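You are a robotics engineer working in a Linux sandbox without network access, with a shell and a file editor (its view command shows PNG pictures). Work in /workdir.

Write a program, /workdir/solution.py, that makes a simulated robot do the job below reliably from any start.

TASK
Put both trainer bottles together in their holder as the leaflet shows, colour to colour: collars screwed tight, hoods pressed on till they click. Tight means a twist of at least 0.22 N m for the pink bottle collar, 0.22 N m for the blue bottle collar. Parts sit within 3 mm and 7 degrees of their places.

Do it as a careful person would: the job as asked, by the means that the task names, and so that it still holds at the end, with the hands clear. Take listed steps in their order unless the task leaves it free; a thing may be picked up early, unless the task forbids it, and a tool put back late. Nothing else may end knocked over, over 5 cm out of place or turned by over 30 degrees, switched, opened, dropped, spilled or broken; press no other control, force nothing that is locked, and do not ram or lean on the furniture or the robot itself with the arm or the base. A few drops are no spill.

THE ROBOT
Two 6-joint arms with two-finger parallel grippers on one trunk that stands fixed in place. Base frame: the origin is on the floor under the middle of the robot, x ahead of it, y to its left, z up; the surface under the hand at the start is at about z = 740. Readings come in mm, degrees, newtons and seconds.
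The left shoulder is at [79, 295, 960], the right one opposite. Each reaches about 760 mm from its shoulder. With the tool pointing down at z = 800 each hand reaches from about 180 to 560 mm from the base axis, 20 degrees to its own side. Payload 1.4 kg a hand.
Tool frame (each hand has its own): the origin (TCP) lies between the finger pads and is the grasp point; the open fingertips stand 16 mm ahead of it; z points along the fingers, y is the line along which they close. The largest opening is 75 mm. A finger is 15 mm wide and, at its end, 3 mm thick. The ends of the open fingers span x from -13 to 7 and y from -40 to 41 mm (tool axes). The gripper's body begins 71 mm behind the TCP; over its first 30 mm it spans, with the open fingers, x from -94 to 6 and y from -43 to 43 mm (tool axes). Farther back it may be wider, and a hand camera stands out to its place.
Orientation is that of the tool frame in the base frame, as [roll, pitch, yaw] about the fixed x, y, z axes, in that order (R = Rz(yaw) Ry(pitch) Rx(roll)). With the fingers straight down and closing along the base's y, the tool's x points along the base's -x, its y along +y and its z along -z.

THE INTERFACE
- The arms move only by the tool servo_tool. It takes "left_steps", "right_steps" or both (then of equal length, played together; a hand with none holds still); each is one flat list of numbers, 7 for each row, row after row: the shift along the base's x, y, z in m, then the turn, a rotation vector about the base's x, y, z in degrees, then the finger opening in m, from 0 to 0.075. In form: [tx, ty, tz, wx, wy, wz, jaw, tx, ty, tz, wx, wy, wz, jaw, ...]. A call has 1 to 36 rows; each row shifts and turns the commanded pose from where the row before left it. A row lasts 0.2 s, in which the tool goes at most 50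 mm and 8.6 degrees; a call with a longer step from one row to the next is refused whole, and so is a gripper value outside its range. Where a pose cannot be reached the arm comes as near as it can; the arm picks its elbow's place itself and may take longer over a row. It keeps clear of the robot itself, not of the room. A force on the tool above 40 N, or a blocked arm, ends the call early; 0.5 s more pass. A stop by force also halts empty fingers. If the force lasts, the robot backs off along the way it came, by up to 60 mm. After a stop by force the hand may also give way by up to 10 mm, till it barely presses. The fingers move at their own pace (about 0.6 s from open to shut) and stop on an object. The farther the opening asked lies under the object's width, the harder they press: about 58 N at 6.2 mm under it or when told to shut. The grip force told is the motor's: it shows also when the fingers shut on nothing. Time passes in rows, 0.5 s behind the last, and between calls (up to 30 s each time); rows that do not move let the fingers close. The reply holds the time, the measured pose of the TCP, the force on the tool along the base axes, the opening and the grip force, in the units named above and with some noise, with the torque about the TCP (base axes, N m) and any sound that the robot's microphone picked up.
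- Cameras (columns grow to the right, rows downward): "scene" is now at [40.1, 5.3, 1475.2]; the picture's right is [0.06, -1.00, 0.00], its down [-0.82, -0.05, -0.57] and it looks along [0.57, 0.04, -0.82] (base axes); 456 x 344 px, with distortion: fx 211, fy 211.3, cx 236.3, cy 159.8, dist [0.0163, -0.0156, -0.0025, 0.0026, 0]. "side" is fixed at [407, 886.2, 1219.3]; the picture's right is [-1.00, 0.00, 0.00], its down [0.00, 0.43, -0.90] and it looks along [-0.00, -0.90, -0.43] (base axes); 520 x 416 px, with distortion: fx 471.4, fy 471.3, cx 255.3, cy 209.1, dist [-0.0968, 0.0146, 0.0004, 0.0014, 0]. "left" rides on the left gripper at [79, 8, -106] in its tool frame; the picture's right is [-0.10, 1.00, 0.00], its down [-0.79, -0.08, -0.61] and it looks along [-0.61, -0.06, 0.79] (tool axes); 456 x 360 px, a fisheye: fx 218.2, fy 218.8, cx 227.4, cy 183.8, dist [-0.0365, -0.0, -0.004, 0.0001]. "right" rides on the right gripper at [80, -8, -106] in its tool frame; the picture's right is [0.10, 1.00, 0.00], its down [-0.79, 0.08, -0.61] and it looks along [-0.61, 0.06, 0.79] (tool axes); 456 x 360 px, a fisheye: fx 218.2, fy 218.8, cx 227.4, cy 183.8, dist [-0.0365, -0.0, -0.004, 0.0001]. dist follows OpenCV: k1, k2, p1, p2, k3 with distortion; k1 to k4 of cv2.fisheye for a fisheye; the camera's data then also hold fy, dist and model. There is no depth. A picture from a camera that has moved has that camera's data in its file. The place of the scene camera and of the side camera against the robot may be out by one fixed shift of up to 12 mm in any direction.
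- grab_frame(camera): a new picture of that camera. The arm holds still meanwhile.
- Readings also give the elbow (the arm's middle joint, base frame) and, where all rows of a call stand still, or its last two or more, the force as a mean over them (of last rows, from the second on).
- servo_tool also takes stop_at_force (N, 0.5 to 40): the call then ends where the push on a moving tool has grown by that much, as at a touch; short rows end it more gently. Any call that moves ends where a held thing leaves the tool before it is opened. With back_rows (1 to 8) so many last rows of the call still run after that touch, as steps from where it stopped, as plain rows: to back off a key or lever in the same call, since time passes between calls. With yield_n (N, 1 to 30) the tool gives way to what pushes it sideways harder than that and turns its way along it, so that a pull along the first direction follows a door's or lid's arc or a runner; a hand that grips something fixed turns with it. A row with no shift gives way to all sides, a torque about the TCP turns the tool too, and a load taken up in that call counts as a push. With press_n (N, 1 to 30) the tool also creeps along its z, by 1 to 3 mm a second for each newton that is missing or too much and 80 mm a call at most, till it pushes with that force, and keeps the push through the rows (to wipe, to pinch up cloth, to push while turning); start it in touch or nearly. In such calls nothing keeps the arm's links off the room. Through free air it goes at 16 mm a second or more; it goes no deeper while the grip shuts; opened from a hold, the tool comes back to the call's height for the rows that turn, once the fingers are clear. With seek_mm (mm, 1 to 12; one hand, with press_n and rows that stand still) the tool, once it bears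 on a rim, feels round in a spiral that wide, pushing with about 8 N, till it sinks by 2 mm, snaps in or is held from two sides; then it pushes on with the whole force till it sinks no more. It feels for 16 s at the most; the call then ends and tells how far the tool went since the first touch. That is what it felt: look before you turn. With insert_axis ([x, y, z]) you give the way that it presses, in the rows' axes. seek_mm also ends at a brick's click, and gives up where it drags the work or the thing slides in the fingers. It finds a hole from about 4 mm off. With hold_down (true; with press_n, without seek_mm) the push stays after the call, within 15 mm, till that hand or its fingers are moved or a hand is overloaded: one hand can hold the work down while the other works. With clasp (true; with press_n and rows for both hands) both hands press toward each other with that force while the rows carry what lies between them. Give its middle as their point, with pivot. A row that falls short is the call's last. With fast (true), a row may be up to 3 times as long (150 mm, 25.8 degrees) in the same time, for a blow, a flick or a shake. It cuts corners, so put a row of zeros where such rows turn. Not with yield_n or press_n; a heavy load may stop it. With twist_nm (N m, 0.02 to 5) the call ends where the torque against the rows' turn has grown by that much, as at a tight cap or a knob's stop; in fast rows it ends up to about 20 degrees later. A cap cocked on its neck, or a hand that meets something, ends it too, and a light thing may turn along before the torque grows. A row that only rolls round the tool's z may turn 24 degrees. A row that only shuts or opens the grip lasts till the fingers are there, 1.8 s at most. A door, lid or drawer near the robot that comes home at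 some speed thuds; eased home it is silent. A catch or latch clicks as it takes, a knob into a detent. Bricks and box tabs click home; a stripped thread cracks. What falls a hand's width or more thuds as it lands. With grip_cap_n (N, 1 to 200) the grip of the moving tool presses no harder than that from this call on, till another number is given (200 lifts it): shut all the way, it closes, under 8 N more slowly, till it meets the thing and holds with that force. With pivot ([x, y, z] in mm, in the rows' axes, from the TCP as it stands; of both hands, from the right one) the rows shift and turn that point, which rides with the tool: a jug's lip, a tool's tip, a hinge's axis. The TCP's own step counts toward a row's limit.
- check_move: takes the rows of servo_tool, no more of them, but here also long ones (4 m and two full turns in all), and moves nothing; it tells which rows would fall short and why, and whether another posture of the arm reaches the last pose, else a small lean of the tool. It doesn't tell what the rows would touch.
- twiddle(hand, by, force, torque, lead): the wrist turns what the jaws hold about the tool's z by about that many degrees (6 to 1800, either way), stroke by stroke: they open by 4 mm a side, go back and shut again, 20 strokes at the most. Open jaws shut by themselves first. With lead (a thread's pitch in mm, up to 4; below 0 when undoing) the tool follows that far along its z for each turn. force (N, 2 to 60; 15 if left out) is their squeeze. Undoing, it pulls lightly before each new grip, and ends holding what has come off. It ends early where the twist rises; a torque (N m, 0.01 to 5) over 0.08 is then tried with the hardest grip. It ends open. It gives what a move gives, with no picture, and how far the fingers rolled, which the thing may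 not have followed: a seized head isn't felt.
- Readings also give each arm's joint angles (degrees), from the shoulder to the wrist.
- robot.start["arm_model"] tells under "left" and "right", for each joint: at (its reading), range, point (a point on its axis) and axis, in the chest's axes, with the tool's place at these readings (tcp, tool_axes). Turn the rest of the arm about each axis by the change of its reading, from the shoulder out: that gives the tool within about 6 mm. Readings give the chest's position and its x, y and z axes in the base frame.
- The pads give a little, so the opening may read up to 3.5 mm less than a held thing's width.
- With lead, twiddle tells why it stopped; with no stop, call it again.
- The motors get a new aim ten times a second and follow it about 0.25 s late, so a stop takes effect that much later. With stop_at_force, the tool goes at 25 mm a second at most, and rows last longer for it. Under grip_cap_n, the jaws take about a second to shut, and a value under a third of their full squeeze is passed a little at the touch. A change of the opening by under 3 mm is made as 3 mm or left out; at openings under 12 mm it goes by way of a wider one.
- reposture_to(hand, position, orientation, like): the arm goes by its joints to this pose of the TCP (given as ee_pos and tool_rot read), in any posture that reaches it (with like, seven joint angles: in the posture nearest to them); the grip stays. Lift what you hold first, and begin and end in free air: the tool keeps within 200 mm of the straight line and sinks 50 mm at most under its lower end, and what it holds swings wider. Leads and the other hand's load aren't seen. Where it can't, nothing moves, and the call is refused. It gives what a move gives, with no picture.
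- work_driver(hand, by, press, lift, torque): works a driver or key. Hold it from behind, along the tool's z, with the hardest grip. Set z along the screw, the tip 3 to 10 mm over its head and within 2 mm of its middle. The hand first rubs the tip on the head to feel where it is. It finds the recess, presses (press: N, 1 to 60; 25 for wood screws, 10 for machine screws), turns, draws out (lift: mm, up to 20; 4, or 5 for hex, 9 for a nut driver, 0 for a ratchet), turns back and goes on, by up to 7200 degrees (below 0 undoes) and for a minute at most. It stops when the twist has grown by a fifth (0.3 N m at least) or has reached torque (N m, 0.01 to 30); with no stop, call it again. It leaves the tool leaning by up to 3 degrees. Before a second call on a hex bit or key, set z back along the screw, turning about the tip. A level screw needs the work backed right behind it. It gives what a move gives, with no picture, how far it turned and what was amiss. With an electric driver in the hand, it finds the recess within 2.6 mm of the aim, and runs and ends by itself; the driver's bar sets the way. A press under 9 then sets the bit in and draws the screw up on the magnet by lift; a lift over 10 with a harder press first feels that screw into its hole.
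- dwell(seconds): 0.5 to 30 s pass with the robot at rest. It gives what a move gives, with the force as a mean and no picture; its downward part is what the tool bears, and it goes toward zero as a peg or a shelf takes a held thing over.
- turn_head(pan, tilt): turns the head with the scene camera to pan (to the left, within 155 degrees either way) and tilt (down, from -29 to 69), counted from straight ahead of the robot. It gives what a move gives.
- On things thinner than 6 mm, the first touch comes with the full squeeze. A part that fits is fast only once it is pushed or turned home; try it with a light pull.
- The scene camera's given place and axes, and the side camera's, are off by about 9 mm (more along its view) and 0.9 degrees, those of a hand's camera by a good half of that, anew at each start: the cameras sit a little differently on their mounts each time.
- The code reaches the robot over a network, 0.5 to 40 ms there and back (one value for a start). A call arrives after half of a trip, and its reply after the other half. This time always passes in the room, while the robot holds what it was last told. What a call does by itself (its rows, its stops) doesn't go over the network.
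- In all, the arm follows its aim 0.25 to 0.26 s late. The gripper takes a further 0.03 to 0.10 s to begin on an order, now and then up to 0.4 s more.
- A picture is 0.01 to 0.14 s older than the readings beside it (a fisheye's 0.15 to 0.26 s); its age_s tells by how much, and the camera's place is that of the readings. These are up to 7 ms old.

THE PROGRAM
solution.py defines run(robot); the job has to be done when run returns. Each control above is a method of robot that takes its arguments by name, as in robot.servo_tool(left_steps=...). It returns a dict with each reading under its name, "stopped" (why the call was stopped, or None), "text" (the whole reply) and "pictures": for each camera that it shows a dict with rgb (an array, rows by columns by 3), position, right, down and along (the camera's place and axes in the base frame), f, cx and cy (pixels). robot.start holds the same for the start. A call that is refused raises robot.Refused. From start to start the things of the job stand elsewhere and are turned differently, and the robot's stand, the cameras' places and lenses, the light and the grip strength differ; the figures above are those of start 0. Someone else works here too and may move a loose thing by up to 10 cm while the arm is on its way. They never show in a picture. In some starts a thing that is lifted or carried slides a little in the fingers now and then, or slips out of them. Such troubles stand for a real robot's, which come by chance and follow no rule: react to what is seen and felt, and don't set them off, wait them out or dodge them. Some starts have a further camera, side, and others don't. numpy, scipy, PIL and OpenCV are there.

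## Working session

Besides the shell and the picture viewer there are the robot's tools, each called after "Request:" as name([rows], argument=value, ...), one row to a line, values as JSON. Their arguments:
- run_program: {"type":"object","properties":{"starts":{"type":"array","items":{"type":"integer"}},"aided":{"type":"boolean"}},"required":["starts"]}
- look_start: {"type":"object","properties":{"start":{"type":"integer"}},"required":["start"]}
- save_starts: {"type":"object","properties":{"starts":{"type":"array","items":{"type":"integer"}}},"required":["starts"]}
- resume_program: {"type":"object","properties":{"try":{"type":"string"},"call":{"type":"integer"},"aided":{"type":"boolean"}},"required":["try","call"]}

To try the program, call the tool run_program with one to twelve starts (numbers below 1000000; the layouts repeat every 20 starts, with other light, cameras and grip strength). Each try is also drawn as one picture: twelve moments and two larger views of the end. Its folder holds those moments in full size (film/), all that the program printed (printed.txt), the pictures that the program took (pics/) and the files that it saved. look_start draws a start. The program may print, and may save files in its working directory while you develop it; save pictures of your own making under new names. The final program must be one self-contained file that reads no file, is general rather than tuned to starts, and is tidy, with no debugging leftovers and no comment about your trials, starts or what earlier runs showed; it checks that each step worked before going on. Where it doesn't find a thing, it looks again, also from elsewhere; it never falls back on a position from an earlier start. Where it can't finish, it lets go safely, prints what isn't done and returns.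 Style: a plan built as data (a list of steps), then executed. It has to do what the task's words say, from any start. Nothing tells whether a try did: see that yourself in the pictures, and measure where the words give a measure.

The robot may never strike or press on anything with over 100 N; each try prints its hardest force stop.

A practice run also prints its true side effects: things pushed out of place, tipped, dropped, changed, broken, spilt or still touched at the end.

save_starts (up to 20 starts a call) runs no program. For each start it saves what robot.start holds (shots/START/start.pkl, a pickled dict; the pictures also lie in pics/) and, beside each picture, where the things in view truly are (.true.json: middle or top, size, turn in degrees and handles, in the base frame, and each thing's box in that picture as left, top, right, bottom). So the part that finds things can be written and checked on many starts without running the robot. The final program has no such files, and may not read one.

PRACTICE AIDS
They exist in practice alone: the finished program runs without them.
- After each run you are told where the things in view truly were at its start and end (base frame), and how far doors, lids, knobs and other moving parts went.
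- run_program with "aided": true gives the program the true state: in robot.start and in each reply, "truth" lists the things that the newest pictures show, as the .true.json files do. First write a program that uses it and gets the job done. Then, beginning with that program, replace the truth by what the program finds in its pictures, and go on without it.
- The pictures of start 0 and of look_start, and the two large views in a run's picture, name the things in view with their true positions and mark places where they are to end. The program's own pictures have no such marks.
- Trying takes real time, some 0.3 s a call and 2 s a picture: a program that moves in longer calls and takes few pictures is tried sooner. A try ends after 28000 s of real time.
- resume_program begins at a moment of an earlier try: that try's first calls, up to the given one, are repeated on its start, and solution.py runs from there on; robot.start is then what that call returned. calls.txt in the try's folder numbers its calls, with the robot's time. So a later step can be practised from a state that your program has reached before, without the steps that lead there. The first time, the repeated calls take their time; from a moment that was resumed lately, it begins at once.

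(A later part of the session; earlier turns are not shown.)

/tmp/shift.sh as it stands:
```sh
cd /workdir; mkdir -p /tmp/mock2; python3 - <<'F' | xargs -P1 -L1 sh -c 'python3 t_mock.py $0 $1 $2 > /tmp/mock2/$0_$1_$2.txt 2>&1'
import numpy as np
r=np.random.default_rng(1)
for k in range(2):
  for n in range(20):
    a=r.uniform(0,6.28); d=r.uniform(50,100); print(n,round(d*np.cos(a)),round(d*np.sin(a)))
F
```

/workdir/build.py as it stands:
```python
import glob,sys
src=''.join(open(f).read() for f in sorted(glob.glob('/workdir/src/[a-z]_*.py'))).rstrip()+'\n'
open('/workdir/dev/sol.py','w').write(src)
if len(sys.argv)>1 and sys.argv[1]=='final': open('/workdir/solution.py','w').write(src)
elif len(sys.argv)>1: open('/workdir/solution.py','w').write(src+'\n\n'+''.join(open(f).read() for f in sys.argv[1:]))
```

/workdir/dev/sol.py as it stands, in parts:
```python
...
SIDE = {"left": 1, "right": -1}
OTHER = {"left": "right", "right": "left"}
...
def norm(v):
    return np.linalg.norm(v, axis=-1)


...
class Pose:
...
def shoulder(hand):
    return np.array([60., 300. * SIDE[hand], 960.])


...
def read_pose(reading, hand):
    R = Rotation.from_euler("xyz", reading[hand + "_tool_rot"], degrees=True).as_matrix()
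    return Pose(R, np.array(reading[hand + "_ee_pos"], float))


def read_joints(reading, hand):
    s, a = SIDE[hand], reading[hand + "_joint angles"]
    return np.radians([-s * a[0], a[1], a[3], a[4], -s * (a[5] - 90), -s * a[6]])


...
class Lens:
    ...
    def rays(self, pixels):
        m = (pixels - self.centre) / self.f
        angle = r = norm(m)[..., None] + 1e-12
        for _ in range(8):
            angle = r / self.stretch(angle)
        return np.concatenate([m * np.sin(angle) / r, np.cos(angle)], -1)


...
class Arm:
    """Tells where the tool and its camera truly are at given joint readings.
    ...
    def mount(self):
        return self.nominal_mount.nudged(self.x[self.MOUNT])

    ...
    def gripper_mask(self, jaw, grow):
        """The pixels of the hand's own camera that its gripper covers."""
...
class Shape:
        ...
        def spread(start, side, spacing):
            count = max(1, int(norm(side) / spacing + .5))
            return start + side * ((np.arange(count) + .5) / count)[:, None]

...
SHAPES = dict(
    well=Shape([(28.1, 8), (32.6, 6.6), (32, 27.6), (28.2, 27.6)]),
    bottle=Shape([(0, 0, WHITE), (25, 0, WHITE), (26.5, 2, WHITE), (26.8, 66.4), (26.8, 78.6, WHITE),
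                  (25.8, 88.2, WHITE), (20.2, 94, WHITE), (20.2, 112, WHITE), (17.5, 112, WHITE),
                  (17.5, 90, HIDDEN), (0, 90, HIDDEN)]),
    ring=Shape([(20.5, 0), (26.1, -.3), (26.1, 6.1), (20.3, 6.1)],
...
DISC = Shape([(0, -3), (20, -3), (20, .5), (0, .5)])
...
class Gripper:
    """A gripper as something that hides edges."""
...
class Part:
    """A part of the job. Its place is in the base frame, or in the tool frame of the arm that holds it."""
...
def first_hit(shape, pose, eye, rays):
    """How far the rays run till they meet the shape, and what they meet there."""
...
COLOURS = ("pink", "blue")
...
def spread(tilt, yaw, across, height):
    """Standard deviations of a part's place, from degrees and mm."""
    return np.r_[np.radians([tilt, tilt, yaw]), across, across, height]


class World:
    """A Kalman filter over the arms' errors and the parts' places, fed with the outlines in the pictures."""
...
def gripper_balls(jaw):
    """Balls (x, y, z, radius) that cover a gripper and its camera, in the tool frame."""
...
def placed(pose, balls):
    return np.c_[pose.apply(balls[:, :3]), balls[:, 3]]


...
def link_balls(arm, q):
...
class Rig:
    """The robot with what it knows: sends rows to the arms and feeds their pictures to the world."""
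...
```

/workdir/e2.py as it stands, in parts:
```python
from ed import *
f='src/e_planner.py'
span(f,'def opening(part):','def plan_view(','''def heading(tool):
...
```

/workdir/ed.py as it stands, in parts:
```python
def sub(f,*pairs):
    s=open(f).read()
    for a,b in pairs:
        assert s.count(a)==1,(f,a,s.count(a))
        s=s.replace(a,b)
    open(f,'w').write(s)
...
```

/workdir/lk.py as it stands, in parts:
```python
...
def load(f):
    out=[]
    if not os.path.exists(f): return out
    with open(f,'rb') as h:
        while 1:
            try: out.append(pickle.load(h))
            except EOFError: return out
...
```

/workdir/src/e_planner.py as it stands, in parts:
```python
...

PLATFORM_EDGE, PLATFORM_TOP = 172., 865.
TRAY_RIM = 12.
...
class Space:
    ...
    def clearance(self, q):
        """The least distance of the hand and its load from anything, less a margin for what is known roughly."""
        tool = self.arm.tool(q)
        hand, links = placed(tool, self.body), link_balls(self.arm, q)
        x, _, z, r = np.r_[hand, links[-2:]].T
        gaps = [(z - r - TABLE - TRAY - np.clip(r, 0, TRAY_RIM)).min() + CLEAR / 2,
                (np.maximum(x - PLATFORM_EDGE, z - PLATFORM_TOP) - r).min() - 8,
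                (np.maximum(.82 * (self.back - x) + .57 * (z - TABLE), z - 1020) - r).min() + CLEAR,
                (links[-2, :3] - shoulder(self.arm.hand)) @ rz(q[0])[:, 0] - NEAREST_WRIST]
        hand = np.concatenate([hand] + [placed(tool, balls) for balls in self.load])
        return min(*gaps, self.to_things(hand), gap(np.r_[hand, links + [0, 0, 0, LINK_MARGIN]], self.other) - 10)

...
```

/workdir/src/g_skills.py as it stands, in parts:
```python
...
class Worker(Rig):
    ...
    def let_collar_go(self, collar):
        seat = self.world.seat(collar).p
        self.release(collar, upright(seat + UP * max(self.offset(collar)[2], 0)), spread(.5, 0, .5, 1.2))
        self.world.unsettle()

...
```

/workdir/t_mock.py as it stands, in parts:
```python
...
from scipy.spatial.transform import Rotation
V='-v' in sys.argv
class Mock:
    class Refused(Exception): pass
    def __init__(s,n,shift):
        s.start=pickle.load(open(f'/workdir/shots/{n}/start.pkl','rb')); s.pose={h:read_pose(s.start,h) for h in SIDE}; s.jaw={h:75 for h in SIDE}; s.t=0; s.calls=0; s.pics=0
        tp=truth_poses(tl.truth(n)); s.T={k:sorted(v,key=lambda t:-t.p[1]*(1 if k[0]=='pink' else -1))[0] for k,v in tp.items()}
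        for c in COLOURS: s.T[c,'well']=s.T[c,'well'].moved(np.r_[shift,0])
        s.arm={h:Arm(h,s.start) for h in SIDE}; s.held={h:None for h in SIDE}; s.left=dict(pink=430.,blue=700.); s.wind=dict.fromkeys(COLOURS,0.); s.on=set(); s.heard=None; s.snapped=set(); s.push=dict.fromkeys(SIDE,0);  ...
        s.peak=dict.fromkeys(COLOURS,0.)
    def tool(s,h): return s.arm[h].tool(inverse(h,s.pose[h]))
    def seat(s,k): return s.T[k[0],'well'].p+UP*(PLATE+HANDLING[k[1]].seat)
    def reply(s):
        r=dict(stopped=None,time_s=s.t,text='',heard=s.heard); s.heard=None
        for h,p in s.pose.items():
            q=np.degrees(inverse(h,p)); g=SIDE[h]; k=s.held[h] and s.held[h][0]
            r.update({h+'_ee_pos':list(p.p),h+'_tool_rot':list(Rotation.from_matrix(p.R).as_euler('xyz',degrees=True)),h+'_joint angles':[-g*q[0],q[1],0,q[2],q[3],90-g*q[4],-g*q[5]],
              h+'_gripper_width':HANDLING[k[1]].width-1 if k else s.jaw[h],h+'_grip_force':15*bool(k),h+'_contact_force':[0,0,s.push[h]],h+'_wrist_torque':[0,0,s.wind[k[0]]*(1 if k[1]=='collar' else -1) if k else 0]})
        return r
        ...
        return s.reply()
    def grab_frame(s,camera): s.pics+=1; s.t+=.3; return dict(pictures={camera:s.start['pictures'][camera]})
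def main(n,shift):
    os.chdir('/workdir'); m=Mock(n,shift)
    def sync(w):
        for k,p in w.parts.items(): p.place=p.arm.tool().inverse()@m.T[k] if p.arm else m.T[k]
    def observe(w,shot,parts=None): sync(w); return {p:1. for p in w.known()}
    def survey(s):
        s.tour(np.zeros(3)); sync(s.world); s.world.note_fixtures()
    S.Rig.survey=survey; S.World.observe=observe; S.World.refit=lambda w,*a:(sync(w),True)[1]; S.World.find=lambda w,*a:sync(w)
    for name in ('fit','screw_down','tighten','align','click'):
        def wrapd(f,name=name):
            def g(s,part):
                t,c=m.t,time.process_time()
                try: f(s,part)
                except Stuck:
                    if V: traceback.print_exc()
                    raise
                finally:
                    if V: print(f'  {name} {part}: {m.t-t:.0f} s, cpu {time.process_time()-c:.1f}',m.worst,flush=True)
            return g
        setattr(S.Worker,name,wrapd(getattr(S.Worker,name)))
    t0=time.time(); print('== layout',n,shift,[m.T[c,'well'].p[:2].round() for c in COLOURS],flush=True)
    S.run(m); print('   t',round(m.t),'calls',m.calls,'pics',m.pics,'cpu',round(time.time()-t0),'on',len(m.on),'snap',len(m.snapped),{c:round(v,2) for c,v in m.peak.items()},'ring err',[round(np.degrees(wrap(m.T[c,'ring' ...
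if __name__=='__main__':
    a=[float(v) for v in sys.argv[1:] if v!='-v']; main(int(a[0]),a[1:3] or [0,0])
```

View /workdir/runs/011_start44/film.png

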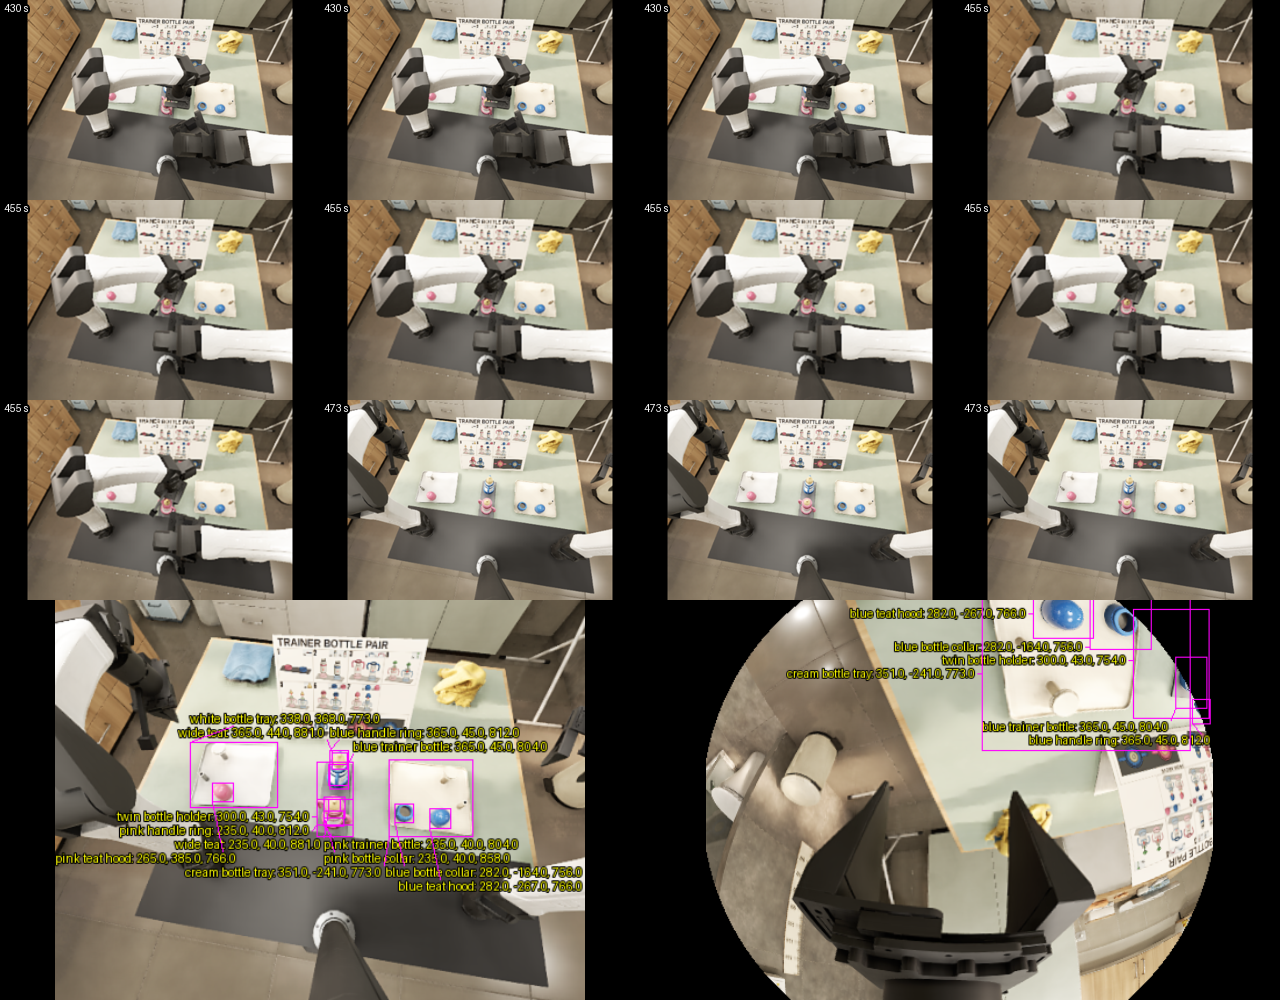

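```bash
cd /workdir; python3 - <<'E'
import sys; sys.path.insert(0,'/workdir/dev')
from tools import *
import glob
def near(e,h):
    q=read_joints(e,h); P=read_pose(e,h); a=Arm.__new__(Arm); a.hand=h; a.x=np.zeros(27)
    B=placed(P,gripper_balls(75)); L=link_balls(a,q)
    d=norm(B[:,:2])-B[:,3]; l=norm(L[:,:2])-L[:,3]
    return d.min().round(),B[d.argmin()].round(),l.min().round(),L[l.argmin()].round()
for d in sorted(glob.glob('runs/0[01][189]*/calls.pkl')):
    f=open(d,'rb'); best=[]
    while True:
        try: n,name,kw,e=pickle.load(f)
        except Exception: break
        if name=='servo_tool':
            for h in SIDE:
                r=near(e,h); best.append((min(r[0],r[2]),n,h,r,'body' in e['text']))
    print(d,*min(best,key=lambda b:b[0]))
E
ls /tmp/mock2 | head -80 | tr '\n' ' '; grep -a -l "Not done" /tmp/mock2/*.txt | xargs grep -a "^=="
```

```text
runs/008_start42/calls.pkl 222.0 59 right (np.float64(398.0), array([416., -10., 925.,  18.]), np.float64(222.0), array([ 160., -218., 1034.,   48.])) False
runs/008_start44/calls.pkl -12.0 234 right (np.float64(-12.0), array([  6.,   2., 971.,  18.]), np.float64(34.0), array([  75.,    4., 1159.,   42.])) True
runs/008_start47/calls.pkl 93.0 48 left (np.float64(93.0), array([ 76.,  75., 993.,  14.]), np.float64(97.0), array([ 127.,   59., 1111.,   42.])) False
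runs/008_start50/calls.pkl 127.0 82 right (np.float64(139.0), array([143.,  63., 961.,  18.]), np.float64(127.0), array([ 151.,  -75., 1213.,   42.])) False
runs/008_start53/calls.pkl 220.0 20 right (np.float64(265.0), array([278., -23., 882.,  14.]), np.float64(220.0), array([ 186., -184., 1215.,   42.])) False
runs/008_start56/calls.pkl 180.0 462 right (np.float64(180.0), array([ 158., -119.,  980.,   18.]), np.float64(187.0), array([ 169., -154., 1182.,   42.])) False
runs/011_start44/calls.pkl -5.0 454 right (np.float64(28.0), array([  51.,  -38., 1070.,   35.]), np.float64(-5.0), array([  30.,   22., 1090.,   42.])) True
0_-59_-72.txt 0_-97_-7.txt 10_0_-64.txt 11_-99_9.txt 12_84_-21.txt 13_-62_-16.txt 14_52_83.txt 15_-56_-6.txt 16_-64_-62.txt 17_-73_-62.txt 18_74_19.txt 19_-51_13.txt 1_-53_-35.txt 1_60_77.txt 2_-27_66.txt 2_40_-64.txt 3_-87_-6.txt 3_33_-62.txt 4_-49_-16.txt 4_54_73.txt 5_2_-77.txt 6_-43_78.txt 7_-24_69.txt 8_47_52.txt 9_18_60.txt calls.pkl looks.pkl out.txt start.pkl state_done_blue_bottle.pkl state_done_blue_collar.pkl state_done_blue_hood.pkl state_done_blue_ring.pkl state_done_blue_straw.pkl state_done_blue_teat.pkl state_done_pink_bottle.pkl state_done_pink_collar.pkl state_done_pink_hood.pkl state_done_pink_ring.pkl state_done_pink_straw.pkl state_done_pink_teat.pkl state_down_blue_bottle.pkl state_down_blue_collar.pkl state_down_blue_hood.pkl state_down_blue_ring.pkl state_down_blue_straw.pkl state_down_blue_teat.pkl state_down_pink_bottle.pkl state_down_pink_collar.pkl state_down_pink_hood.pkl state_down_pink_ring.pkl state_down_pink_straw.pkl state_down_pink_teat.pkl state_hover_blue_bottle.pkl state_hover_blue_collar.pkl state_hover_blue_hood.pkl state_hover_blue_ring.pkl state_hover_blue_straw.pkl state_hover_blue_teat.pkl state_hover_pink_bottle.pkl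 state_hover_pink_collar.pkl state_hover_pink_hood.pkl state_hover_pink_ring.pkl state_hover_pink_straw.pkl state_hover_pink_teat.pkl state_survey.pkl /tmp/mock2/12_84_-21.txt:== layout 12 [84.0, -21.0] [array([596.,  35.]), array([474.,  79.])]
/tmp/mock2/14_52_83.txt:== layout 14 [52.0, 83.0] [array([358.,  75.]), array([482., 113.])]
/tmp/mock2/17_-73_-62.txt:== layout 17 [-73.0, -62.0] [array([205., -40.]), array([ 303., -126.])]
/tmp/mock2/1_60_77.txt:== layout 1 [60.0, 77.0] [array([448., 198.]), array([544., 112.])]
/tmp/mock2/2_40_-64.txt:== layout 2 [40.0, -64.0] [array([ 588., -121.]), array([560.,   7.])]
/tmp/mock2/4_-49_-16.txt:== layout 4 [-49.0, -16.0] [array([186.,  25.]), array([316.,  29.])]
/tmp/mock2/9_18_60.txt:== layout 9 [18.0, 60.0] [array([455., 145.]), array([557., 225.])]
```

```bash
cd /workdir; pkill -f shift.sh; pkill -f xargs; pkill -f t_mock; python3 - <<'E'
from ed import *
sub('src/e_planner.py',
("""                (links[-2, :3] - shoulder(self.arm.hand))""","""                (np.hypot(x - MAST[0], y) - r).min() - MAST[1],
                (links[-2, :3] - shoulder(self.arm.hand))"""),
("x, _, z, r = np.r_[hand, links[-2:]].T","x, y, z, r = np.r_[hand, links[-2:]].T"),
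("PLATFORM_EDGE, PLATFORM_TOP = 172., 865.","PLATFORM_EDGE, PLATFORM_TOP, MAST = 172., 865., (-30., 50.)"))
sub('src/g_skills.py',("spread(.5, 0, .5, 1.2)","spread(.5, 1, .5, 1.2)"))
sub('t_mock.py',
("    def grab_frame(s,camera): s.pics+=1; s.t+=.3; return dict(pictures={camera:s.start['pictures'][camera]})\n",
"""    cache={}
    def grab_frame(s,camera):
        s.pics+=1; s.t+=.3; s.calls+=1
        if not R: return dict(pictures={camera:s.start['pictures'][camera]})
        arm=s.arm[camera]; cam=s.tool(camera)@arm.mount(); lens=arm.lens; rep=s.reply(); width=lambda h:rep[h+'_gripper_width']
        if camera not in s.cache: v,u=np.indices(lens.size); s.cache[camera]=lens.rays(np.c_[u.ravel(),v.ravel()].astype(float))
        local=s.cache[camera]; rays=local@cam.R.T; key=camera,round(width(camera))
        if key not in s.cache:
            m=arm.gripper_mask(key[1],3).ravel(); d=np.full(len(rays),np.inf); d[m]=first_hit(Gripper(key[1]),Pose(np.eye(3),np.zeros(3)),arm.mount().p,local[m]@arm.mount().R.T)[0]; s.cache[key]=d
        depth=s.cache[key].copy(); im=np.where(np.isfinite(depth)[:,None],np.float32([30,30,30]),np.float32([170,172,165]))
        things=[(Gripper(width(OTHER[camera])),s.tool(OTHER[camera]),'dark')]+[(DISC,P,'white') for P in s.discs]
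        for k,P in s.T.items():
            part=Part(k[1],k[0],P)
            for h in SIDE:
                if s.held[h] and s.held[h][0]==k: s.arm[h].jaw=width(h); part.arm=s.arm[h]; part.place=s.held[h][1]
            things.append((part.shape,P,part.paint))
        for shape,P,paint in things:
            d,what=first_hit(shape,P,cam.p,rays); k=np.nonzero(d<depth)[0]; depth[k]=d[k]; im[k]=COL[paint]
            if shape is SHAPES['bottle']: z=P.local(cam.p+rays[k]*d[k,None])[:,2]; im[k[(z<66.4)|(z>78.6)]]=COL['white']
        im=cv2.GaussianBlur(im.reshape(*lens.size,3),(0,0),.7)+np.random.default_rng(s.pics).normal(0,1.5,(*lens.size,3))
        im=np.clip(im,0,255).astype(np.uint8); cv2.imwrite(f'/tmp/mockpics/{s.calls:04d}.png',im[::-1,::-1,::-1]) if V else 0
        return dict(pictures={camera:dict(rgb=im)})
"""),
("V='-v' in sys.argv\n","V='-v' in sys.argv; R='-r' in sys.argv; os.makedirs('/tmp/mockpics',exist_ok=True)\nCOL=dict(pink=(225,120,140),blue=(50,110,185),green=(70,170,100),yellow=(225,185,90),white=(232,232,230),dark=(30,30,30))\n"),
("        s.peak=dict.fromkeys(COLOURS,0.)\n","        s.peak=dict.fromkeys(COLOURS,0.); s.discs=[Pose(np.eye(3),s.T[c,'ring'].p) for c in COLOURS]\n"),
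("    S.Rig.survey=survey; S.World.observe=observe; S.World.refit=lambda w,*a:(sync(w),True)[1]; S.World.find=lambda w,*a:sync(w)\n",
"""    def calib(w,shots): w.cov[:54,:54]=np.diag(np.r_[Arm.SPREAD,Arm.SPREAD]**2)*np.diag(np.tile(np.r_[np.full(21,.01),np.ones(6)],2))
    if R: S.World.calibrate=calib
    else: S.Rig.survey=survey; S.World.observe=observe; S.World.refit=lambda w,*a:(sync(w),True)[1]; S.World.find=lambda w,*a:sync(w)
    if hook: hook(m)
"""),
("def main(n,shift):","def main(n,shift,hook=None):"),
("if v!='-v']","if v not in('-v','-r')]"))
E
python3 build.py; time python3 t_mock.py 4 -v -r 2>&1 | sed 's/np.float64//g' | tail -60
```

```text
== layout 4 [0, 0] [array([235.,  41.]), array([365.,  45.])]
  fit pink bottle: 27 s, cpu 16.3 ((49.6), 42)
  fit blue bottle: 26 s, cpu 17.5 ((19.6), 69)
  fit pink ring: 29 s, cpu 20.0 ((19.6), 69)
  fit blue ring: 29 s, cpu 20.3 ((19.6), 69)
  fit pink straw: 31 s, cpu 20.2 ((14.2), 143)
  fit blue straw: 29 s, cpu 23.8 ((12.3), 173)
  fit pink teat: 26 s, cpu 17.8 ((12.3), 173)
  fit blue teat: 30 s, cpu 22.6 ((12.3), 173)
  fit pink collar: 32 s, cpu 16.4 ((12.3), 173)
  screw_down pink collar: 41 s, cpu 16.4 ((12.3), 173)
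  tighten pink collar: 50 s, cpu 23.6 ((12.3), 173)
  align pink ring: 18 s, cpu 12.2 ((12.3), 173)
  fit blue collar: 34 s, cpu 17.7 ((12.3), 173)
  screw_down blue collar: 64 s, cpu 28.2 ((12.3), 173)
  tighten blue collar: 47 s, cpu 24.5 ((12.3), 173)
  align blue ring: 19 s, cpu 13.2 ((12.3), 173)
  fit pink hood: 31 s, cpu 18.6 ((12.3), 173)
  click pink hood: 10 s, cpu 6.9 ((12.3), 173)
  fit blue hood: 29 s, cpu 21.1 ((12.3), 173)
  click blue hood: 16 s, cpu 5.0 ((12.3), 173)
Both bottles are put together.
   t 642 calls 556 pics 273 cpu 223 on 12 snap 2 {'pink': (0.36), 'blue': (0.36)} ring err [(0.1), (0.1)] gap ((12.3), 173)
real	3m43.143s
user	5m49.245s
sys	0m24.755s
```

```bash
cd /workdir; python3 build.py dev/hooks.py dev/x4.py; python3 -c "import solution"; rm -rf /tmp/mock2 /tmp/mock[0-9]*
```

```text
(no output)
```

Request:
resume_program(try="008_start44", call=451, aided=true)

```text
start 44: the program ran to its end; ended at 604 s after 161 calls; force stops 0; side effects: none; picture: runs/012_start44/film.png
truly, at the start (base frame, mm): twin bottle holder middle [300.0, 43.0, 754.0], turned 2.0 degrees; pink trainer bottle middle [414.0, 301.0, 800.0], turned -83.0 degrees; pink handle ring middle [387.0, 419.0, 777.0], turned -83.0 degrees; vent straw middle [303.0, 452.0, 793.0], turned -83.0 degrees; wide teat middle [333.0, 339.0, 764.0], turned -83.0 degrees; blue trainer bottle middle [418.0, -167.0, 800.0], turned -89.0 degrees; blue handle ring middle [407.0, -287.0, 777.0], turned -89.0 degrees; vent straw middle [328.0, -331.0, 793.0], turned -89.0 degrees; wide teat middle [342.0, -215.0, 764.0], turned -89.0 degrees; pink bottle collar middle [280.0, 282.0, 756.0], turned -83.0 degrees; pink teat hood middle [265.0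, 384.0, 766.0], turned -83.0 degrees; blue bottle collar middle [282.0, -166.0, 756.0], turned -89.0 degrees; blue teat hood middle [282.0, -269.0, 766.0], turned -89.0 degrees; cream bottle tray middle [351.0, -243.0, 773.0], turned -89.0 degrees; white bottle tray middle [338.0, 368.0, 773.0], turned -83.0 degrees; trainer bottle leaflet middle [611.0, 55.0, 873.0], turned -84.0 degrees
truly, at the end (base frame, mm): twin bottle holder middle [300.0, 43.0, 754.0], turned 2.0 degrees; pink trainer bottle middle [235.0, 40.0, 804.0], turned -92.0 degrees; pink handle ring middle [235.0, 40.0, 812.0], turned -177.0 degrees; wide teat middle [234.0, 40.0, 881.0], turned -149.0 degrees; blue trainer bottle middle [364.0, 45.0, 804.0], turned -59.0 degrees; blue handle ring middle [364.0, 45.0, 812.0], turned -1.0 degrees; wide teat middle [364.0, 45.0, 881.0], turned -54.0 degrees; pink bottle collar middle [235.0, 40.0, 858.0], turned -162.0 degrees; pink teat hood middle [235.0, 40.0, 886.0], turned 170.0 degrees; blue bottle collar middle [282.0, -164.0, 756.0], turned -89.0 degrees; blue teat hood middle [282.0, -267.0, 766.0], turned -89.0 degrees; white bottle tray middle [338.0, 368.0, 773.0], turned -83.0 degrees; cream bottle tray middle [351.0, -241.0, 773.0], turned -89.0 degrees
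```

```bash
cd /workdir; cut -c1-200 runs/012_start44/out.txt | sed -n 1,140p
```

```text
===== tighten collar
  handles 34.3
     T  we [235.   40.7 754. ] y2 t0 bo [236.  41. 804.] y120 t0 ri [236.  41. 812.] y35 t0 co [236.  41. 858.] y51 t0
  look 456 l pwe9 pbo9 pri9 pte7 pco7 bwe8 bbo7 bri9 bst0 bte8 bco10 bho10 
  look 458 l pwe9 pbo9 pri9 pte8 pco7 bwe6 bbo7 bri7 bst0 bte8 bco9 bho10 
  look 460 l pwe9 pbo9 pri9 pte9 pco8 bbo8 bri8 bte10 bco10 bho10 
   fingers left 0 30 n461 z 869.4 lag [ 1.3 -0.7  0.6] [ 0.2 -0.1 -0. ] F [-1.3, 0.2, 1.0] T [0.02, 0.0, 0.05] w 51.0 g 31.3
   fingers left 66.0 None n463 z 868.8 lag [ 0.7  0.3 -3. ] [ 0.3  0.2 -1.1] F [0.1, 0.9, -0.1] T [0.0, 0.0, 0.0] w 66.0 g 0.0
     T  we [235.   40.7 754. ] y2 t0 bo [235.  40. 804.] y-28 t0 ri [235.  40. 812.] y-113 t0 co [235.  40. 858.] y-97 t0
  handles -113.8
     T  we [235.   40.7 754. ] y2 t0 bo [235.  40. 804.] y-28 t0 ri [235.  40. 812.] y-113 t0 co [235.  40. 858.] y-97 t0
  look 471 l pwe9 pbo8 pri9 pte6 pco10 bwe8 bbo7 bri9 bst1 bte9 bco10 bho9 
  look 473 l pwe8 pbo8 pri9 pte6 pco10 bbo10 bri9 bst2 bte8 bco10 
  look 475 l pwe8 pbo8 pri9 pte7 pco9 bbo8 bri9 bst5 bte9 
   fingers left 0 25 n477 z 823.6 lag [1.6 0.1 1.8] [-0.3  0.2  0.1] F [1.8, 0.4, 0.2] T [-0.02, 0.02, 0.0] w 52.2 g 24.9
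  look 479 r pwe10 pbo9 pri9 pte10 pco9 bri9 bte8 
  look 481 r pwe10 pbo9 pri9 pte9 pco9 bri10 bte9 
  look 483 r pwe10 pbo9 pri9 pte7 pco10 bbo9 bri9 bte6 
   fingers right 0 30 n484 z 866.7 lag [ 1.4  1.  -0.6] [-0.4  1.2 -0.6] F [-1.8, 0.2, 1.1] T [-0.11, -0.01, 0.11] w 50.9 g 30.7
wring right 140 54.99999999999999 0.1 -0.1
   T n484 z 866.7 lag [ 1.4  1.  -0.6] [-0.4  1.2 -0.6] F [-1.8, 0.2, 1.1] T [-0.11, -0.01, 0.11] w 50.9 g 30.7
   H n484 z 823.4 lag [1.8 0.  2.1] [-0.4  0.2  0.1] F [0.5, -0.8, 0.6] T [0.14, -0.02, -0.09] w 52.2 g 25.5
  step 0 turner 0.12 holder -0.05 heading 140.8 64.5
   T n485 z 867.1 lag [ 1.9 -0.5 -3. ] [-0.8  0.6 -0.3] F [2.0, 1.0, 2.5] T [-0.11, 0.08, 0.11] w 50.9 g 30.4
   H n485 z 823.5 lag [1.7 0.2 1.8] [-0.4  0.3  0.3] F [-2.3, -0.5, 0.8] T [0.04, -0.04, -0.07] w 52.1 g 28.6
     T  we [235.   40.7 754. ] y2 t0 bo [235.  40. 804.] y-28 t1 ri [234.  40. 813.] y-113 t1 co [234.  40. 858.] y-97 t1
  step 1 turner 0.30 holder -0.26 heading 139.5 64.3
   T n487 z 867.0 lag [ 2.3 -0.2 -3. ] [-1.3  1.  -0.8] F [3.0, 1.2, 3.6] T [-0.15, 0.09, 0.28] w 50.8 g 29.6
   H n487 z 824.0 lag [2.2 0.2 1.5] [-0.2  0.7  0.5] F [-1.7, -1.2, 1.4] T [0.0, -0.07, -0.27] w 52.1 g 29.3
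     T  we [235.   40.7 754. ] y2 t0 bo [234.  40. 805.] y-28 t2 ri [233.  40. 813.] y-113 t2 co [233.  39. 858.] y-98 t2
  step 2 turner 0.34 holder -0.25 heading 138.0 64.2
   T n489 z 867.0 lag [ 2.1 -0.1 -3. ] [-1.3  1.3 -1.1] F [2.7, 0.4, 3.7] T [-0.16, 0.1, 0.32] w 50.8 g 29.2
   H n489 z 824.0 lag [2.5 0.1 1.5] [-0.1  0.9  0.5] F [-2.9, -0.9, 0.9] T [0.01, -0.07, -0.28] w 52.1 g 29.2
     T  we [235.   40.7 754. ] y2 t0 bo [234.  40. 805.] y-28 t2 ri [233.  40. 813.] y-113 t2 co [233.  40. 858.] y-98 t2
  step 3 turner 0.32 holder -0.28 heading 135.8 64.1
   T n491 z 866.8 lag [ 1.9  0.2 -2.8] [-1.3  1.  -0.8] F [2.6, -0.1, 4.0] T [-0.19, 0.13, 0.3] w 50.3 g 27.1
   H n491 z 824.1 lag [2.6 0.1 1.4] [-0.1  1.   0.6] F [-1.7, 0.4, 0.6] T [0.04, -0.09, -0.3] w 52.1 g 28.8
     T  we [235.   40.7 754. ] y2 t0 bo [234.  40. 805.] y-28 t2 ri [233.  40. 813.] y-113 t2 co [232.  40. 858.] y-98 t2
  step 4 turner 0.47 holder -0.42 heading 134.5 64.1
   T n493 z 866.8 lag [ 2.3 -0.1 -2.8] [-1.5  1.4 -1.3] F [2.7, -0.7, 2.6] T [-0.06, 0.11, 0.46] w 50.2 g 27.0
   H n493 z 824.1 lag [2.6 0.1 1.4] [-0.1  1.   0.6] F [-1.7, 0.4, -0.4] T [-0.01, -0.03, -0.44] w 52.1 g 29.3
     T  we [235.   40.7 754. ] y2 t0 bo [234.  40. 805.] y-28 t2 ri [233.  40. 813.] y-113 t2 co [232.  40. 858.] y-98 t2
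  step 5 turner 0.63 holder -0.53 heading 133.3 64.1
   T n495 z 866.8 lag [ 2.7 -0.4 -2.8] [-1.5  1.6 -1.9] F [3.8, -0.3, 3.6] T [-0.1, 0.1, 0.61] w 50.2 g 26.8
   H n495 z 824.0 lag [2.9 0.  1.5] [-0.   1.2  0.7] F [-1.1, -0.1, -0.4] T [0.0, -0.02, -0.54] w 52.1 g 29.3
     T  we [235.   40.7 754. ] y2 t0 bo [234.  40. 805.] y-28 t2 ri [233.  40. 813.] y-113 t2 co [232.  40. 858.] y-98 t2
  step 6 turner 0.80 holder -0.75 heading 131.6 63.9
   T n497 z 866.6 lag [ 2.2 -0.3 -2.7] [-1.6  1.8 -2. ] F [3.3, -1.4, 4.9] T [-0.12, 0.03, 0.78] w 50.2 g 26.5
   H n497 z 824.1 lag [3.  0.1 1.4] [0.1 1.3 0.8] F [-1.1, 0.4, -0.5] T [-0.02, -0.01, -0.76] w 52.1 g 29.2
     T  we [235.   40.7 754. ] y2 t0 bo [234.  40. 805.] y-29 t2 ri [233.  40. 813.] y-114 t2 co [232.  40. 858.] y-98 t2
  step 7 turner 0.79 holder -0.82 heading 130.0 63.9
   T n499 z 866.6 lag [ 2.6 -0.6 -2.7] [-1.9  1.9 -2.2] F [3.0, -0.6, 3.3] T [-0.15, 0.06, 0.77] w 50.3 g 27.2
   H n499 z 824.1 lag [3.  0.1 1.4] [0.1 1.3 0.8] F [-1.1, 0.8, 0.9] T [0.01, -0.01, -0.83] w 52.1 g 29.0
     T  we [235.   40.7 754. ] y2 t0 bo [234.  40. 805.] y-29 t2 ri [233.  40. 813.] y-114 t2 co [232.  40. 858.] y-98 t2
  step 8 turner 0.78 holder -0.73 heading 128.3 63.9
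   T n501 z 866.5 lag [ 2.6 -0.6 -2.7] [-2.1  2.1 -2.4] F [3.6, -1.1, 2.0] T [-0.19, 0.06, 0.76] w 50.6 g 28.9
   H n501 z 824.0 lag [3.1 0.2 1.4] [0.1 1.4 0.8] F [-1.2, 1.4, 1.4] T [0.04, -0.02, -0.75] w 52.1 g 28.5
     T  we [235.   40.7 754. ] y2 t0 bo [233.  40. 805.] y-29 t2 ri [233.  40. 813.] y-114 t2 co [232.  40. 858.] y-98 t2
  step 9 turner 0.86 holder -0.77 heading 126.6 63.8
   T n503 z 866.7 lag [ 2.4 -0.4 -2.7] [-1.7  1.9 -2.5] F [2.5, -0.9, 1.8] T [-0.14, 0.01, 0.85] w 50.8 g 29.3
   H n503 z 824.1 lag [3.1 0.2 1.4] [0.1 1.4 0.9] F [-0.7, 0.5, 0.4] T [0.01, -0.04, -0.78] w 52.1 g 28.4
     T  we [235.   40.7 754. ] y2 t0 bo [233.  40. 805.] y-29 t2 ri [233.  40. 813.] y-114 t2 co [232.  40. 858.] y-98 t2
  step 10 turner 0.84 holder -0.78 heading 124.5 63.9
   T n505 z 866.8 lag [ 2.5  0.4 -2.9] [-1.6  2.2 -2.2] F [3.2, 0.2, 2.3] T [-0.18, 0.03, 0.82] w 51.0 g 30.4
   H n505 z 824.3 lag [3.4 0.3 1.2] [0.4 1.7 0.8] F [1.6, 1.3, 0.8] T [0.13, -0.1, -0.77] w 52.1 g 26.4
     T  we [235.   40.7 754. ] y2 t0 bo [233.  40. 805.] y-29 t2 ri [232.  40. 813.] y-114 t2 co [231.  40. 858.] y-98 t2
  step 11 turner 0.83 holder -0.81 heading 122.9 63.9
   T n507 z 866.6 lag [ 3.  -0.2 -2.7] [-1.6  2.  -2.4] F [3.4, -0.8, 3.2] T [-0.23, -0.04, 0.81] w 51.1 g 31.3
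   H n507 z 824.3 lag [3.4 0.3 1.2] [0.4 1.7 0.8] F [0.6, 1.5, -0.1] T [0.04, -0.03, -0.81] w 52.2 g 26.3
     T  we [235.   40.7 754. ] y2 t0 bo [233.  40. 805.] y-29 t2 ri [232.  40. 813.] y-114 t2 co [231.  40. 858.] y-98 t2
   fingers right 66.1 None n509 z 865.0 lag [ 3.2  1.9 -1. ] [-0.4  0.9 -1. ] F [0.7, 0.1, 0.4] T [0.01, 0.03, 0.05] w 66.1 g 0.0
     T  we [235.   40.7 754. ] y2 t0 bo [234.  40. 805.] y-28 t1 ri [233.  40. 813.] y-113 t1 co [233.  39. 859.] y-98 t1
  look 512 r pwe9 pbo10 pri9 pte5 pco8 bbo8 bri10 bte7 
   fingers right 0 30 n515 z 866.6 lag [1.6 2.  0.7] [-0.   1.4 -0.5] F [-0.3, -1.2, -0.2] T [-0.05, -0.04, 0.1] w 50.9 g 30.6
   fingers left 0 50 n516 z 824.0 lag [2.  0.4 1.6] [-0.1  0.3  0. ] F [0.4, -0.7, 0.6] T [0.07, -0.06, -0.16] w 51.8 g 50.5
   fingers right 0 50 n517 z 866.5 lag [1.1 2.3 0.8] [ 0.   1.4 -0.4] F [-1.3, -0.9, 0.1] T [-0.04, 0.0, 0.14] w 50.8 g 51.0
wring right 140 54.99999999999999 0.13 -0.15
   T n517 z 866.5 lag [1.1 2.3 0.8] [ 0.   1.4 -0.4] F [-1.3, -0.9, 0.1] T [-0.04, 0.0, 0.14] w 50.8 g 51.0
   H n517 z 823.9 lag [1.9 0.4 1.6] [-0.1  0.4 -0.1] F [0.3, -0.3, -0.6] T [0.01, 0.01, -0.15] w 51.8 g 50.3
  step 0 turner 0.08 holder -0.12 heading 140.2 64.6
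   T n518 z 866.1 lag [ 2.  -0.  -2.3] [-0.5  0.6  0. ] F [3.3, 1.2, 2.4] T [-0.19, 0.13, 0.06] w 50.6 g 51.0
   H n518 z 823.9 lag [2.2 0.4 1.5] [0.  0.5 0.2] F [-1.2, -0.1, -0.7] T [0.01, -0.09, -0.13] w 51.8 g 50.8
     T  we [235.   40.7 754. ] y2 t0 bo [234.  40. 805.] y-28 t2 ri [233.  40. 813.] y-113 t2 co [233.  39. 858.] y-97 t2
  step 1 turner 0.30 holder -0.25 heading 139.1 64.5
   T n520 z 865.8 lag [ 1.9 -0.1 -2. ] [-1.1  0.8 -0.7] F [3.2, 1.0, 3.7] T [-0.19, 0.13, 0.28] w 50.5 g 50.1
   H n520 z 823.9 lag [2.6 0.3 1.5] [0.1 0.8 0.3] F [-1.1, -0.7, -0.8] T [0.05, -0.07, -0.26] w 51.8 g 50.3
     T  we [235.   40.7 754. ] y2 t0 bo [234.  40. 805.] y-28 t2 ri [233.  40. 813.] y-113 t2 co [232.  39. 858.] y-98 t2
  step 2 turner 0.45 holder -0.41 heading 137.8 64.3
   T n522 z 866.0 lag [ 1.9 -0.  -2.2] [-1.6  1.5 -1.2] F [2.3, 1.5, 1.6] T [-0.12, 0.08, 0.43] w 50.5 g 49.7
   H n522 z 824.2 lag [2.7 0.1 1.2] [0.1 1.  0.4] F [-2.6, -1.9, 0.5] T [-0.04, -0.02, -0.43] w 51.8 g 50.1
     T  we [235.   40.7 754. ] y2 t0 bo [234.  40. 805.] y-28 t2 ri [233.  40. 813.] y-113 t2 co [232.  39. 858.] y-98 t2
  step 3 turner 0.66 holder -0.65 heading 136.3 64.1
   T n524 z 865.8 lag [ 1.4  0.3 -2. ] [-1.4  1.8 -1.6] F [2.3, -0.2, 3.1] T [-0.25, 0.07, 0.65] w 50.4 g 49.0
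   H n524 z 824.5 lag [3.1 0.2 1.1] [0.3 1.3 0.6] F [-0.2, -0.5, -0.8] T [0.0, -0.05, -0.65] w 51.8 g 50.5
     T  we [235.   40.7 754. ] y2 t0 bo [233.  40. 805.] y-29 t3 ri [232.  40. 813.] y-113 t3 co [231.  39. 858.] y-98 t3
  step 4 turner 0.77 holder -0.75 heading 134.7 64.0
   T n526 z 866.2 lag [ 1.2  1.2 -1.9] [-1.5  2.  -1.8] F [2.1, 0.5, 4.0] T [-0.27, 0.06, 0.75] w 50.2 g 46.9
   H n526 z 824.2 lag [3.5 0.4 1.3] [0.4 1.5 0.7] F [-0.1, -1.3, 0.5] T [0.05, -0.07, -0.75] w 51.8 g 50.6
     T  we [235.   40.7 754. ] y2 t0 bo [233.  40. 805.] y-29 t3 ri [232.  40. 813.] y-114 t3 co [231.  39. 858.] y-98 t3
  step 5 turner 1.01 holder -0.97 heading 133.4 63.9
   T n528 z 865.6 lag [ 1.5  1.  -1.8] [-1.8  2.2 -2.3] F [2.7, 0.7, 4.0] T [-0.29, 0.08, 0.99] w 50.0 g 46.9
   H n528 z 824.7 lag [3.8 0.4 1.2] [0.5 1.7 0.8] F [-0.4, -0.3, 0.1] T [0.07, -0.06, -0.97] w 51.8 g 50.4
     T  we [235.   40.7 754. ] y2 t0 bo [233.  40. 805.] y-29 t3 ri [232.  40. 813.] y-114 t3 co [230.  39. 858.] y-98 t3
  step 6 turner 1.18 holder -1.18 heading 132.1 63.7
   T n530 z 865.6 lag [ 2.4  0.2 -1.9] [-1.9  2.4 -2.8] F [1.7, -0.4, 2.4] T [-0.21, 0.1, 1.17] w 49.9 g 46.4
   H n530 z 824.6 lag [4.  0.4 1.2] [0.6 2.  1.1] F [0.1, 0.5, 0.6] T [0.1, -0.13, -1.18] w 51.8 g 50.3
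     T  we [235.   40.7 754. ] y2 t0 bo [233.  40. 805.] y-29 t3 ri [232.  40. 814.] y-114 t3 co [230.  39. 859.] y-99 t3
  step 7 turner 1.23 holder -1.25 heading 130.4 63.5
   T n532 z 865.9 lag [ 3.2  0.  -2.3] [-2.2  2.7 -2.9] F [3.4, -2.8, 6.8] T [-0.11, -0.04, 1.21] w 49.9 g 46.5
   H n532 z 824.6 lag [4.5 0.3 1.1] [0.9 2.5 1.2] F [-0.2, 0.9, -0.2] T [-0.17, -0.04, -1.25] w 51.8 g 51.2
     T  we [235.   40.7 754. ] y2 t0 bo [232.  40. 805.] y-29 t4 ri [231.  40. 814.] y-114 t4 co [229.  40. 859.] y-99 t4
  step 8 turner 1.49 holder -1.44 heading 129.1 63.4
   T n534 z 866.0 lag [ 3.5 -0.  -2.3] [-2.2  2.9 -3.4] F [3.8, -3.9, 6.7] T [-0.22, -0.03, 1.47] w 50.2 g 47.5
   H n534 z 824.6 lag [4.7 0.1 0.9] [1.1 2.7 1.4] F [-0.7, 2.0, 0.3] T [-0.12, -0.04, -1.45] w 51.8 g 50.9
     T  we [235.   40.7 754. ] y2 t0 bo [232.  40. 805.] y-30 t4 ri [231.  40. 814.] y-114 t4 co [228.  40. 859.] y-99 t4
  step 9 turner 1.67 holder -1.57 heading 127.6 63.4
   T n536 z 865.8 lag [ 3.8 -0.8 -2.1] [-2.4  2.9 -3.7] F [2.6, -3.6, 6.1] T [-0.32, -0.1, 1.66] w 50.4 g 49.1
   H n536 z 824.5 lag [4.8 0.  1. ] [1.  2.8 1.3] F [1.1, 3.8, -0.6] T [-0.01, 0.02, -1.56] w 51.8 g 51.0
     T  we [235.   40.7 754. ] y2 t0 bo [232.  40. 805.] y-30 t4 ri [231.  40. 814.] y-115 t4 co [228.  40. 859.] y-99 t4
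  step 10 turner 1.25 holder -1.23 heading 125.4 63.4
   T n538 z 865.7 lag [ 3.7 -0.9 -2. ] [-2.2  2.7 -3.4] F [2.5, -1.7, 2.6] T [-0.2, -0.04, 1.24] w 50.5 g 50.0
   H n538 z 824.5 lag [4.7 0.  1. ] [0.9 2.6 1.3] F [1.0, 1.3, 0.1] T [-0.1, -0.01, -1.22] w 52.0 g 50.8
     T  we [235.   40.7 754. ] y2 t0 bo [232.  40. 805.] y-30 t3 ri [231.  40. 814.] y-115 t3 co [229.  40. 859.] y-99 t3
  step 11 turner 1.30 holder -1.24 heading 123.5 63.5
   T n540 z 865.6 lag [ 3.8 -1.  -2. ] [-2.   2.4 -3.3] F [3.4, -3.4, 6.0] T [-0.29, -0.06, 1.28] w 50.8 g 51.1
   H n540 z 824.4 lag [ 4.7 -0.1  1.1] [0.8 2.5 1.2] F [0.5, 2.5, -0.2] T [-0.14, 0.02, -1.24] w 52.0 g 51.2
     T  we [235.   40.7 754. ] y2 t0 bo [232.  40. 805.] y-30 t3 ri [231.  40. 814.] y-115 t3 co [229.  40. 859.] y-99 t3
   TEXT 542 ["right hand out of reach, approached as far as the arm can: row 1 (row 1: the arm can't take that pose from this posture; short by 0.0 mm and 4.0 degrees)"]
   fingers right 65.8 None n542 z 866.0 lag [ 4.3 -1.2 -2.4] [-2.2  2.6 -3.6] F [-0.5, -0.9, -0.2] T [-0.03, 0.0, 0.0] w 65.8 g 0.1
     T  we [235.   40.7 754. ] y2 t0 bo [234.  40. 805.] y-29 t2 ri [233.  40. 814.] y-113 t2 co [233.  39. 859.] y-98 t2
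   fingers left 68 None n544 z 824.9 lag [2.4 0.3 0.7] [-0.3  0.1 -0.1] F [0.9, 0.9, -2.5] T [0.02, -0.01, -0.02] w 68.0 g 0.0
     T  we [235.   40.7 754. ] y2 t0 bo [235.  41. 804.] y-29 t0 ri [234.  41. 812.] y-114 t0 st [364.  45. 824.] y-33 t0 te [235.  41. 881.] y-86 t0 co [235.  41. 858.] y-98 t0
#### state tighten_collar call 546 t=526.2
===== align ring
  handles -114.5
     T  we [235.   40.7 754. ] y2 t0 bo [235.  41. 804.] y-29 t0 ri [234.  41. 812.] y-114 t0 co [235.  41. 858.] y-98 t0
  look 551 l pwe9 pbo8 pri10 pte8 pco8 bwe9 bbo7 bri6 bst0 bte10 bco9 
  look 553 l pwe9 pbo9 pri9 pte9 pco8 bwe9 bbo8 bri6 bst0 bte9 bco9 bho10 
  look 555 l pwe9 pbo8 pri10 pte9 pco9 bwe9 bbo8 bri5 bst0 bte8 bco10 bho10 
   fingers left 0 30 n557 z 869.5 lag [1.7 1.1 0.1] [ 0.1 -0.3  0.1] F [0.9, -0.6, 1.0] T [-0.02, 0.06, -0.01] w 51.1 g 26.2
```

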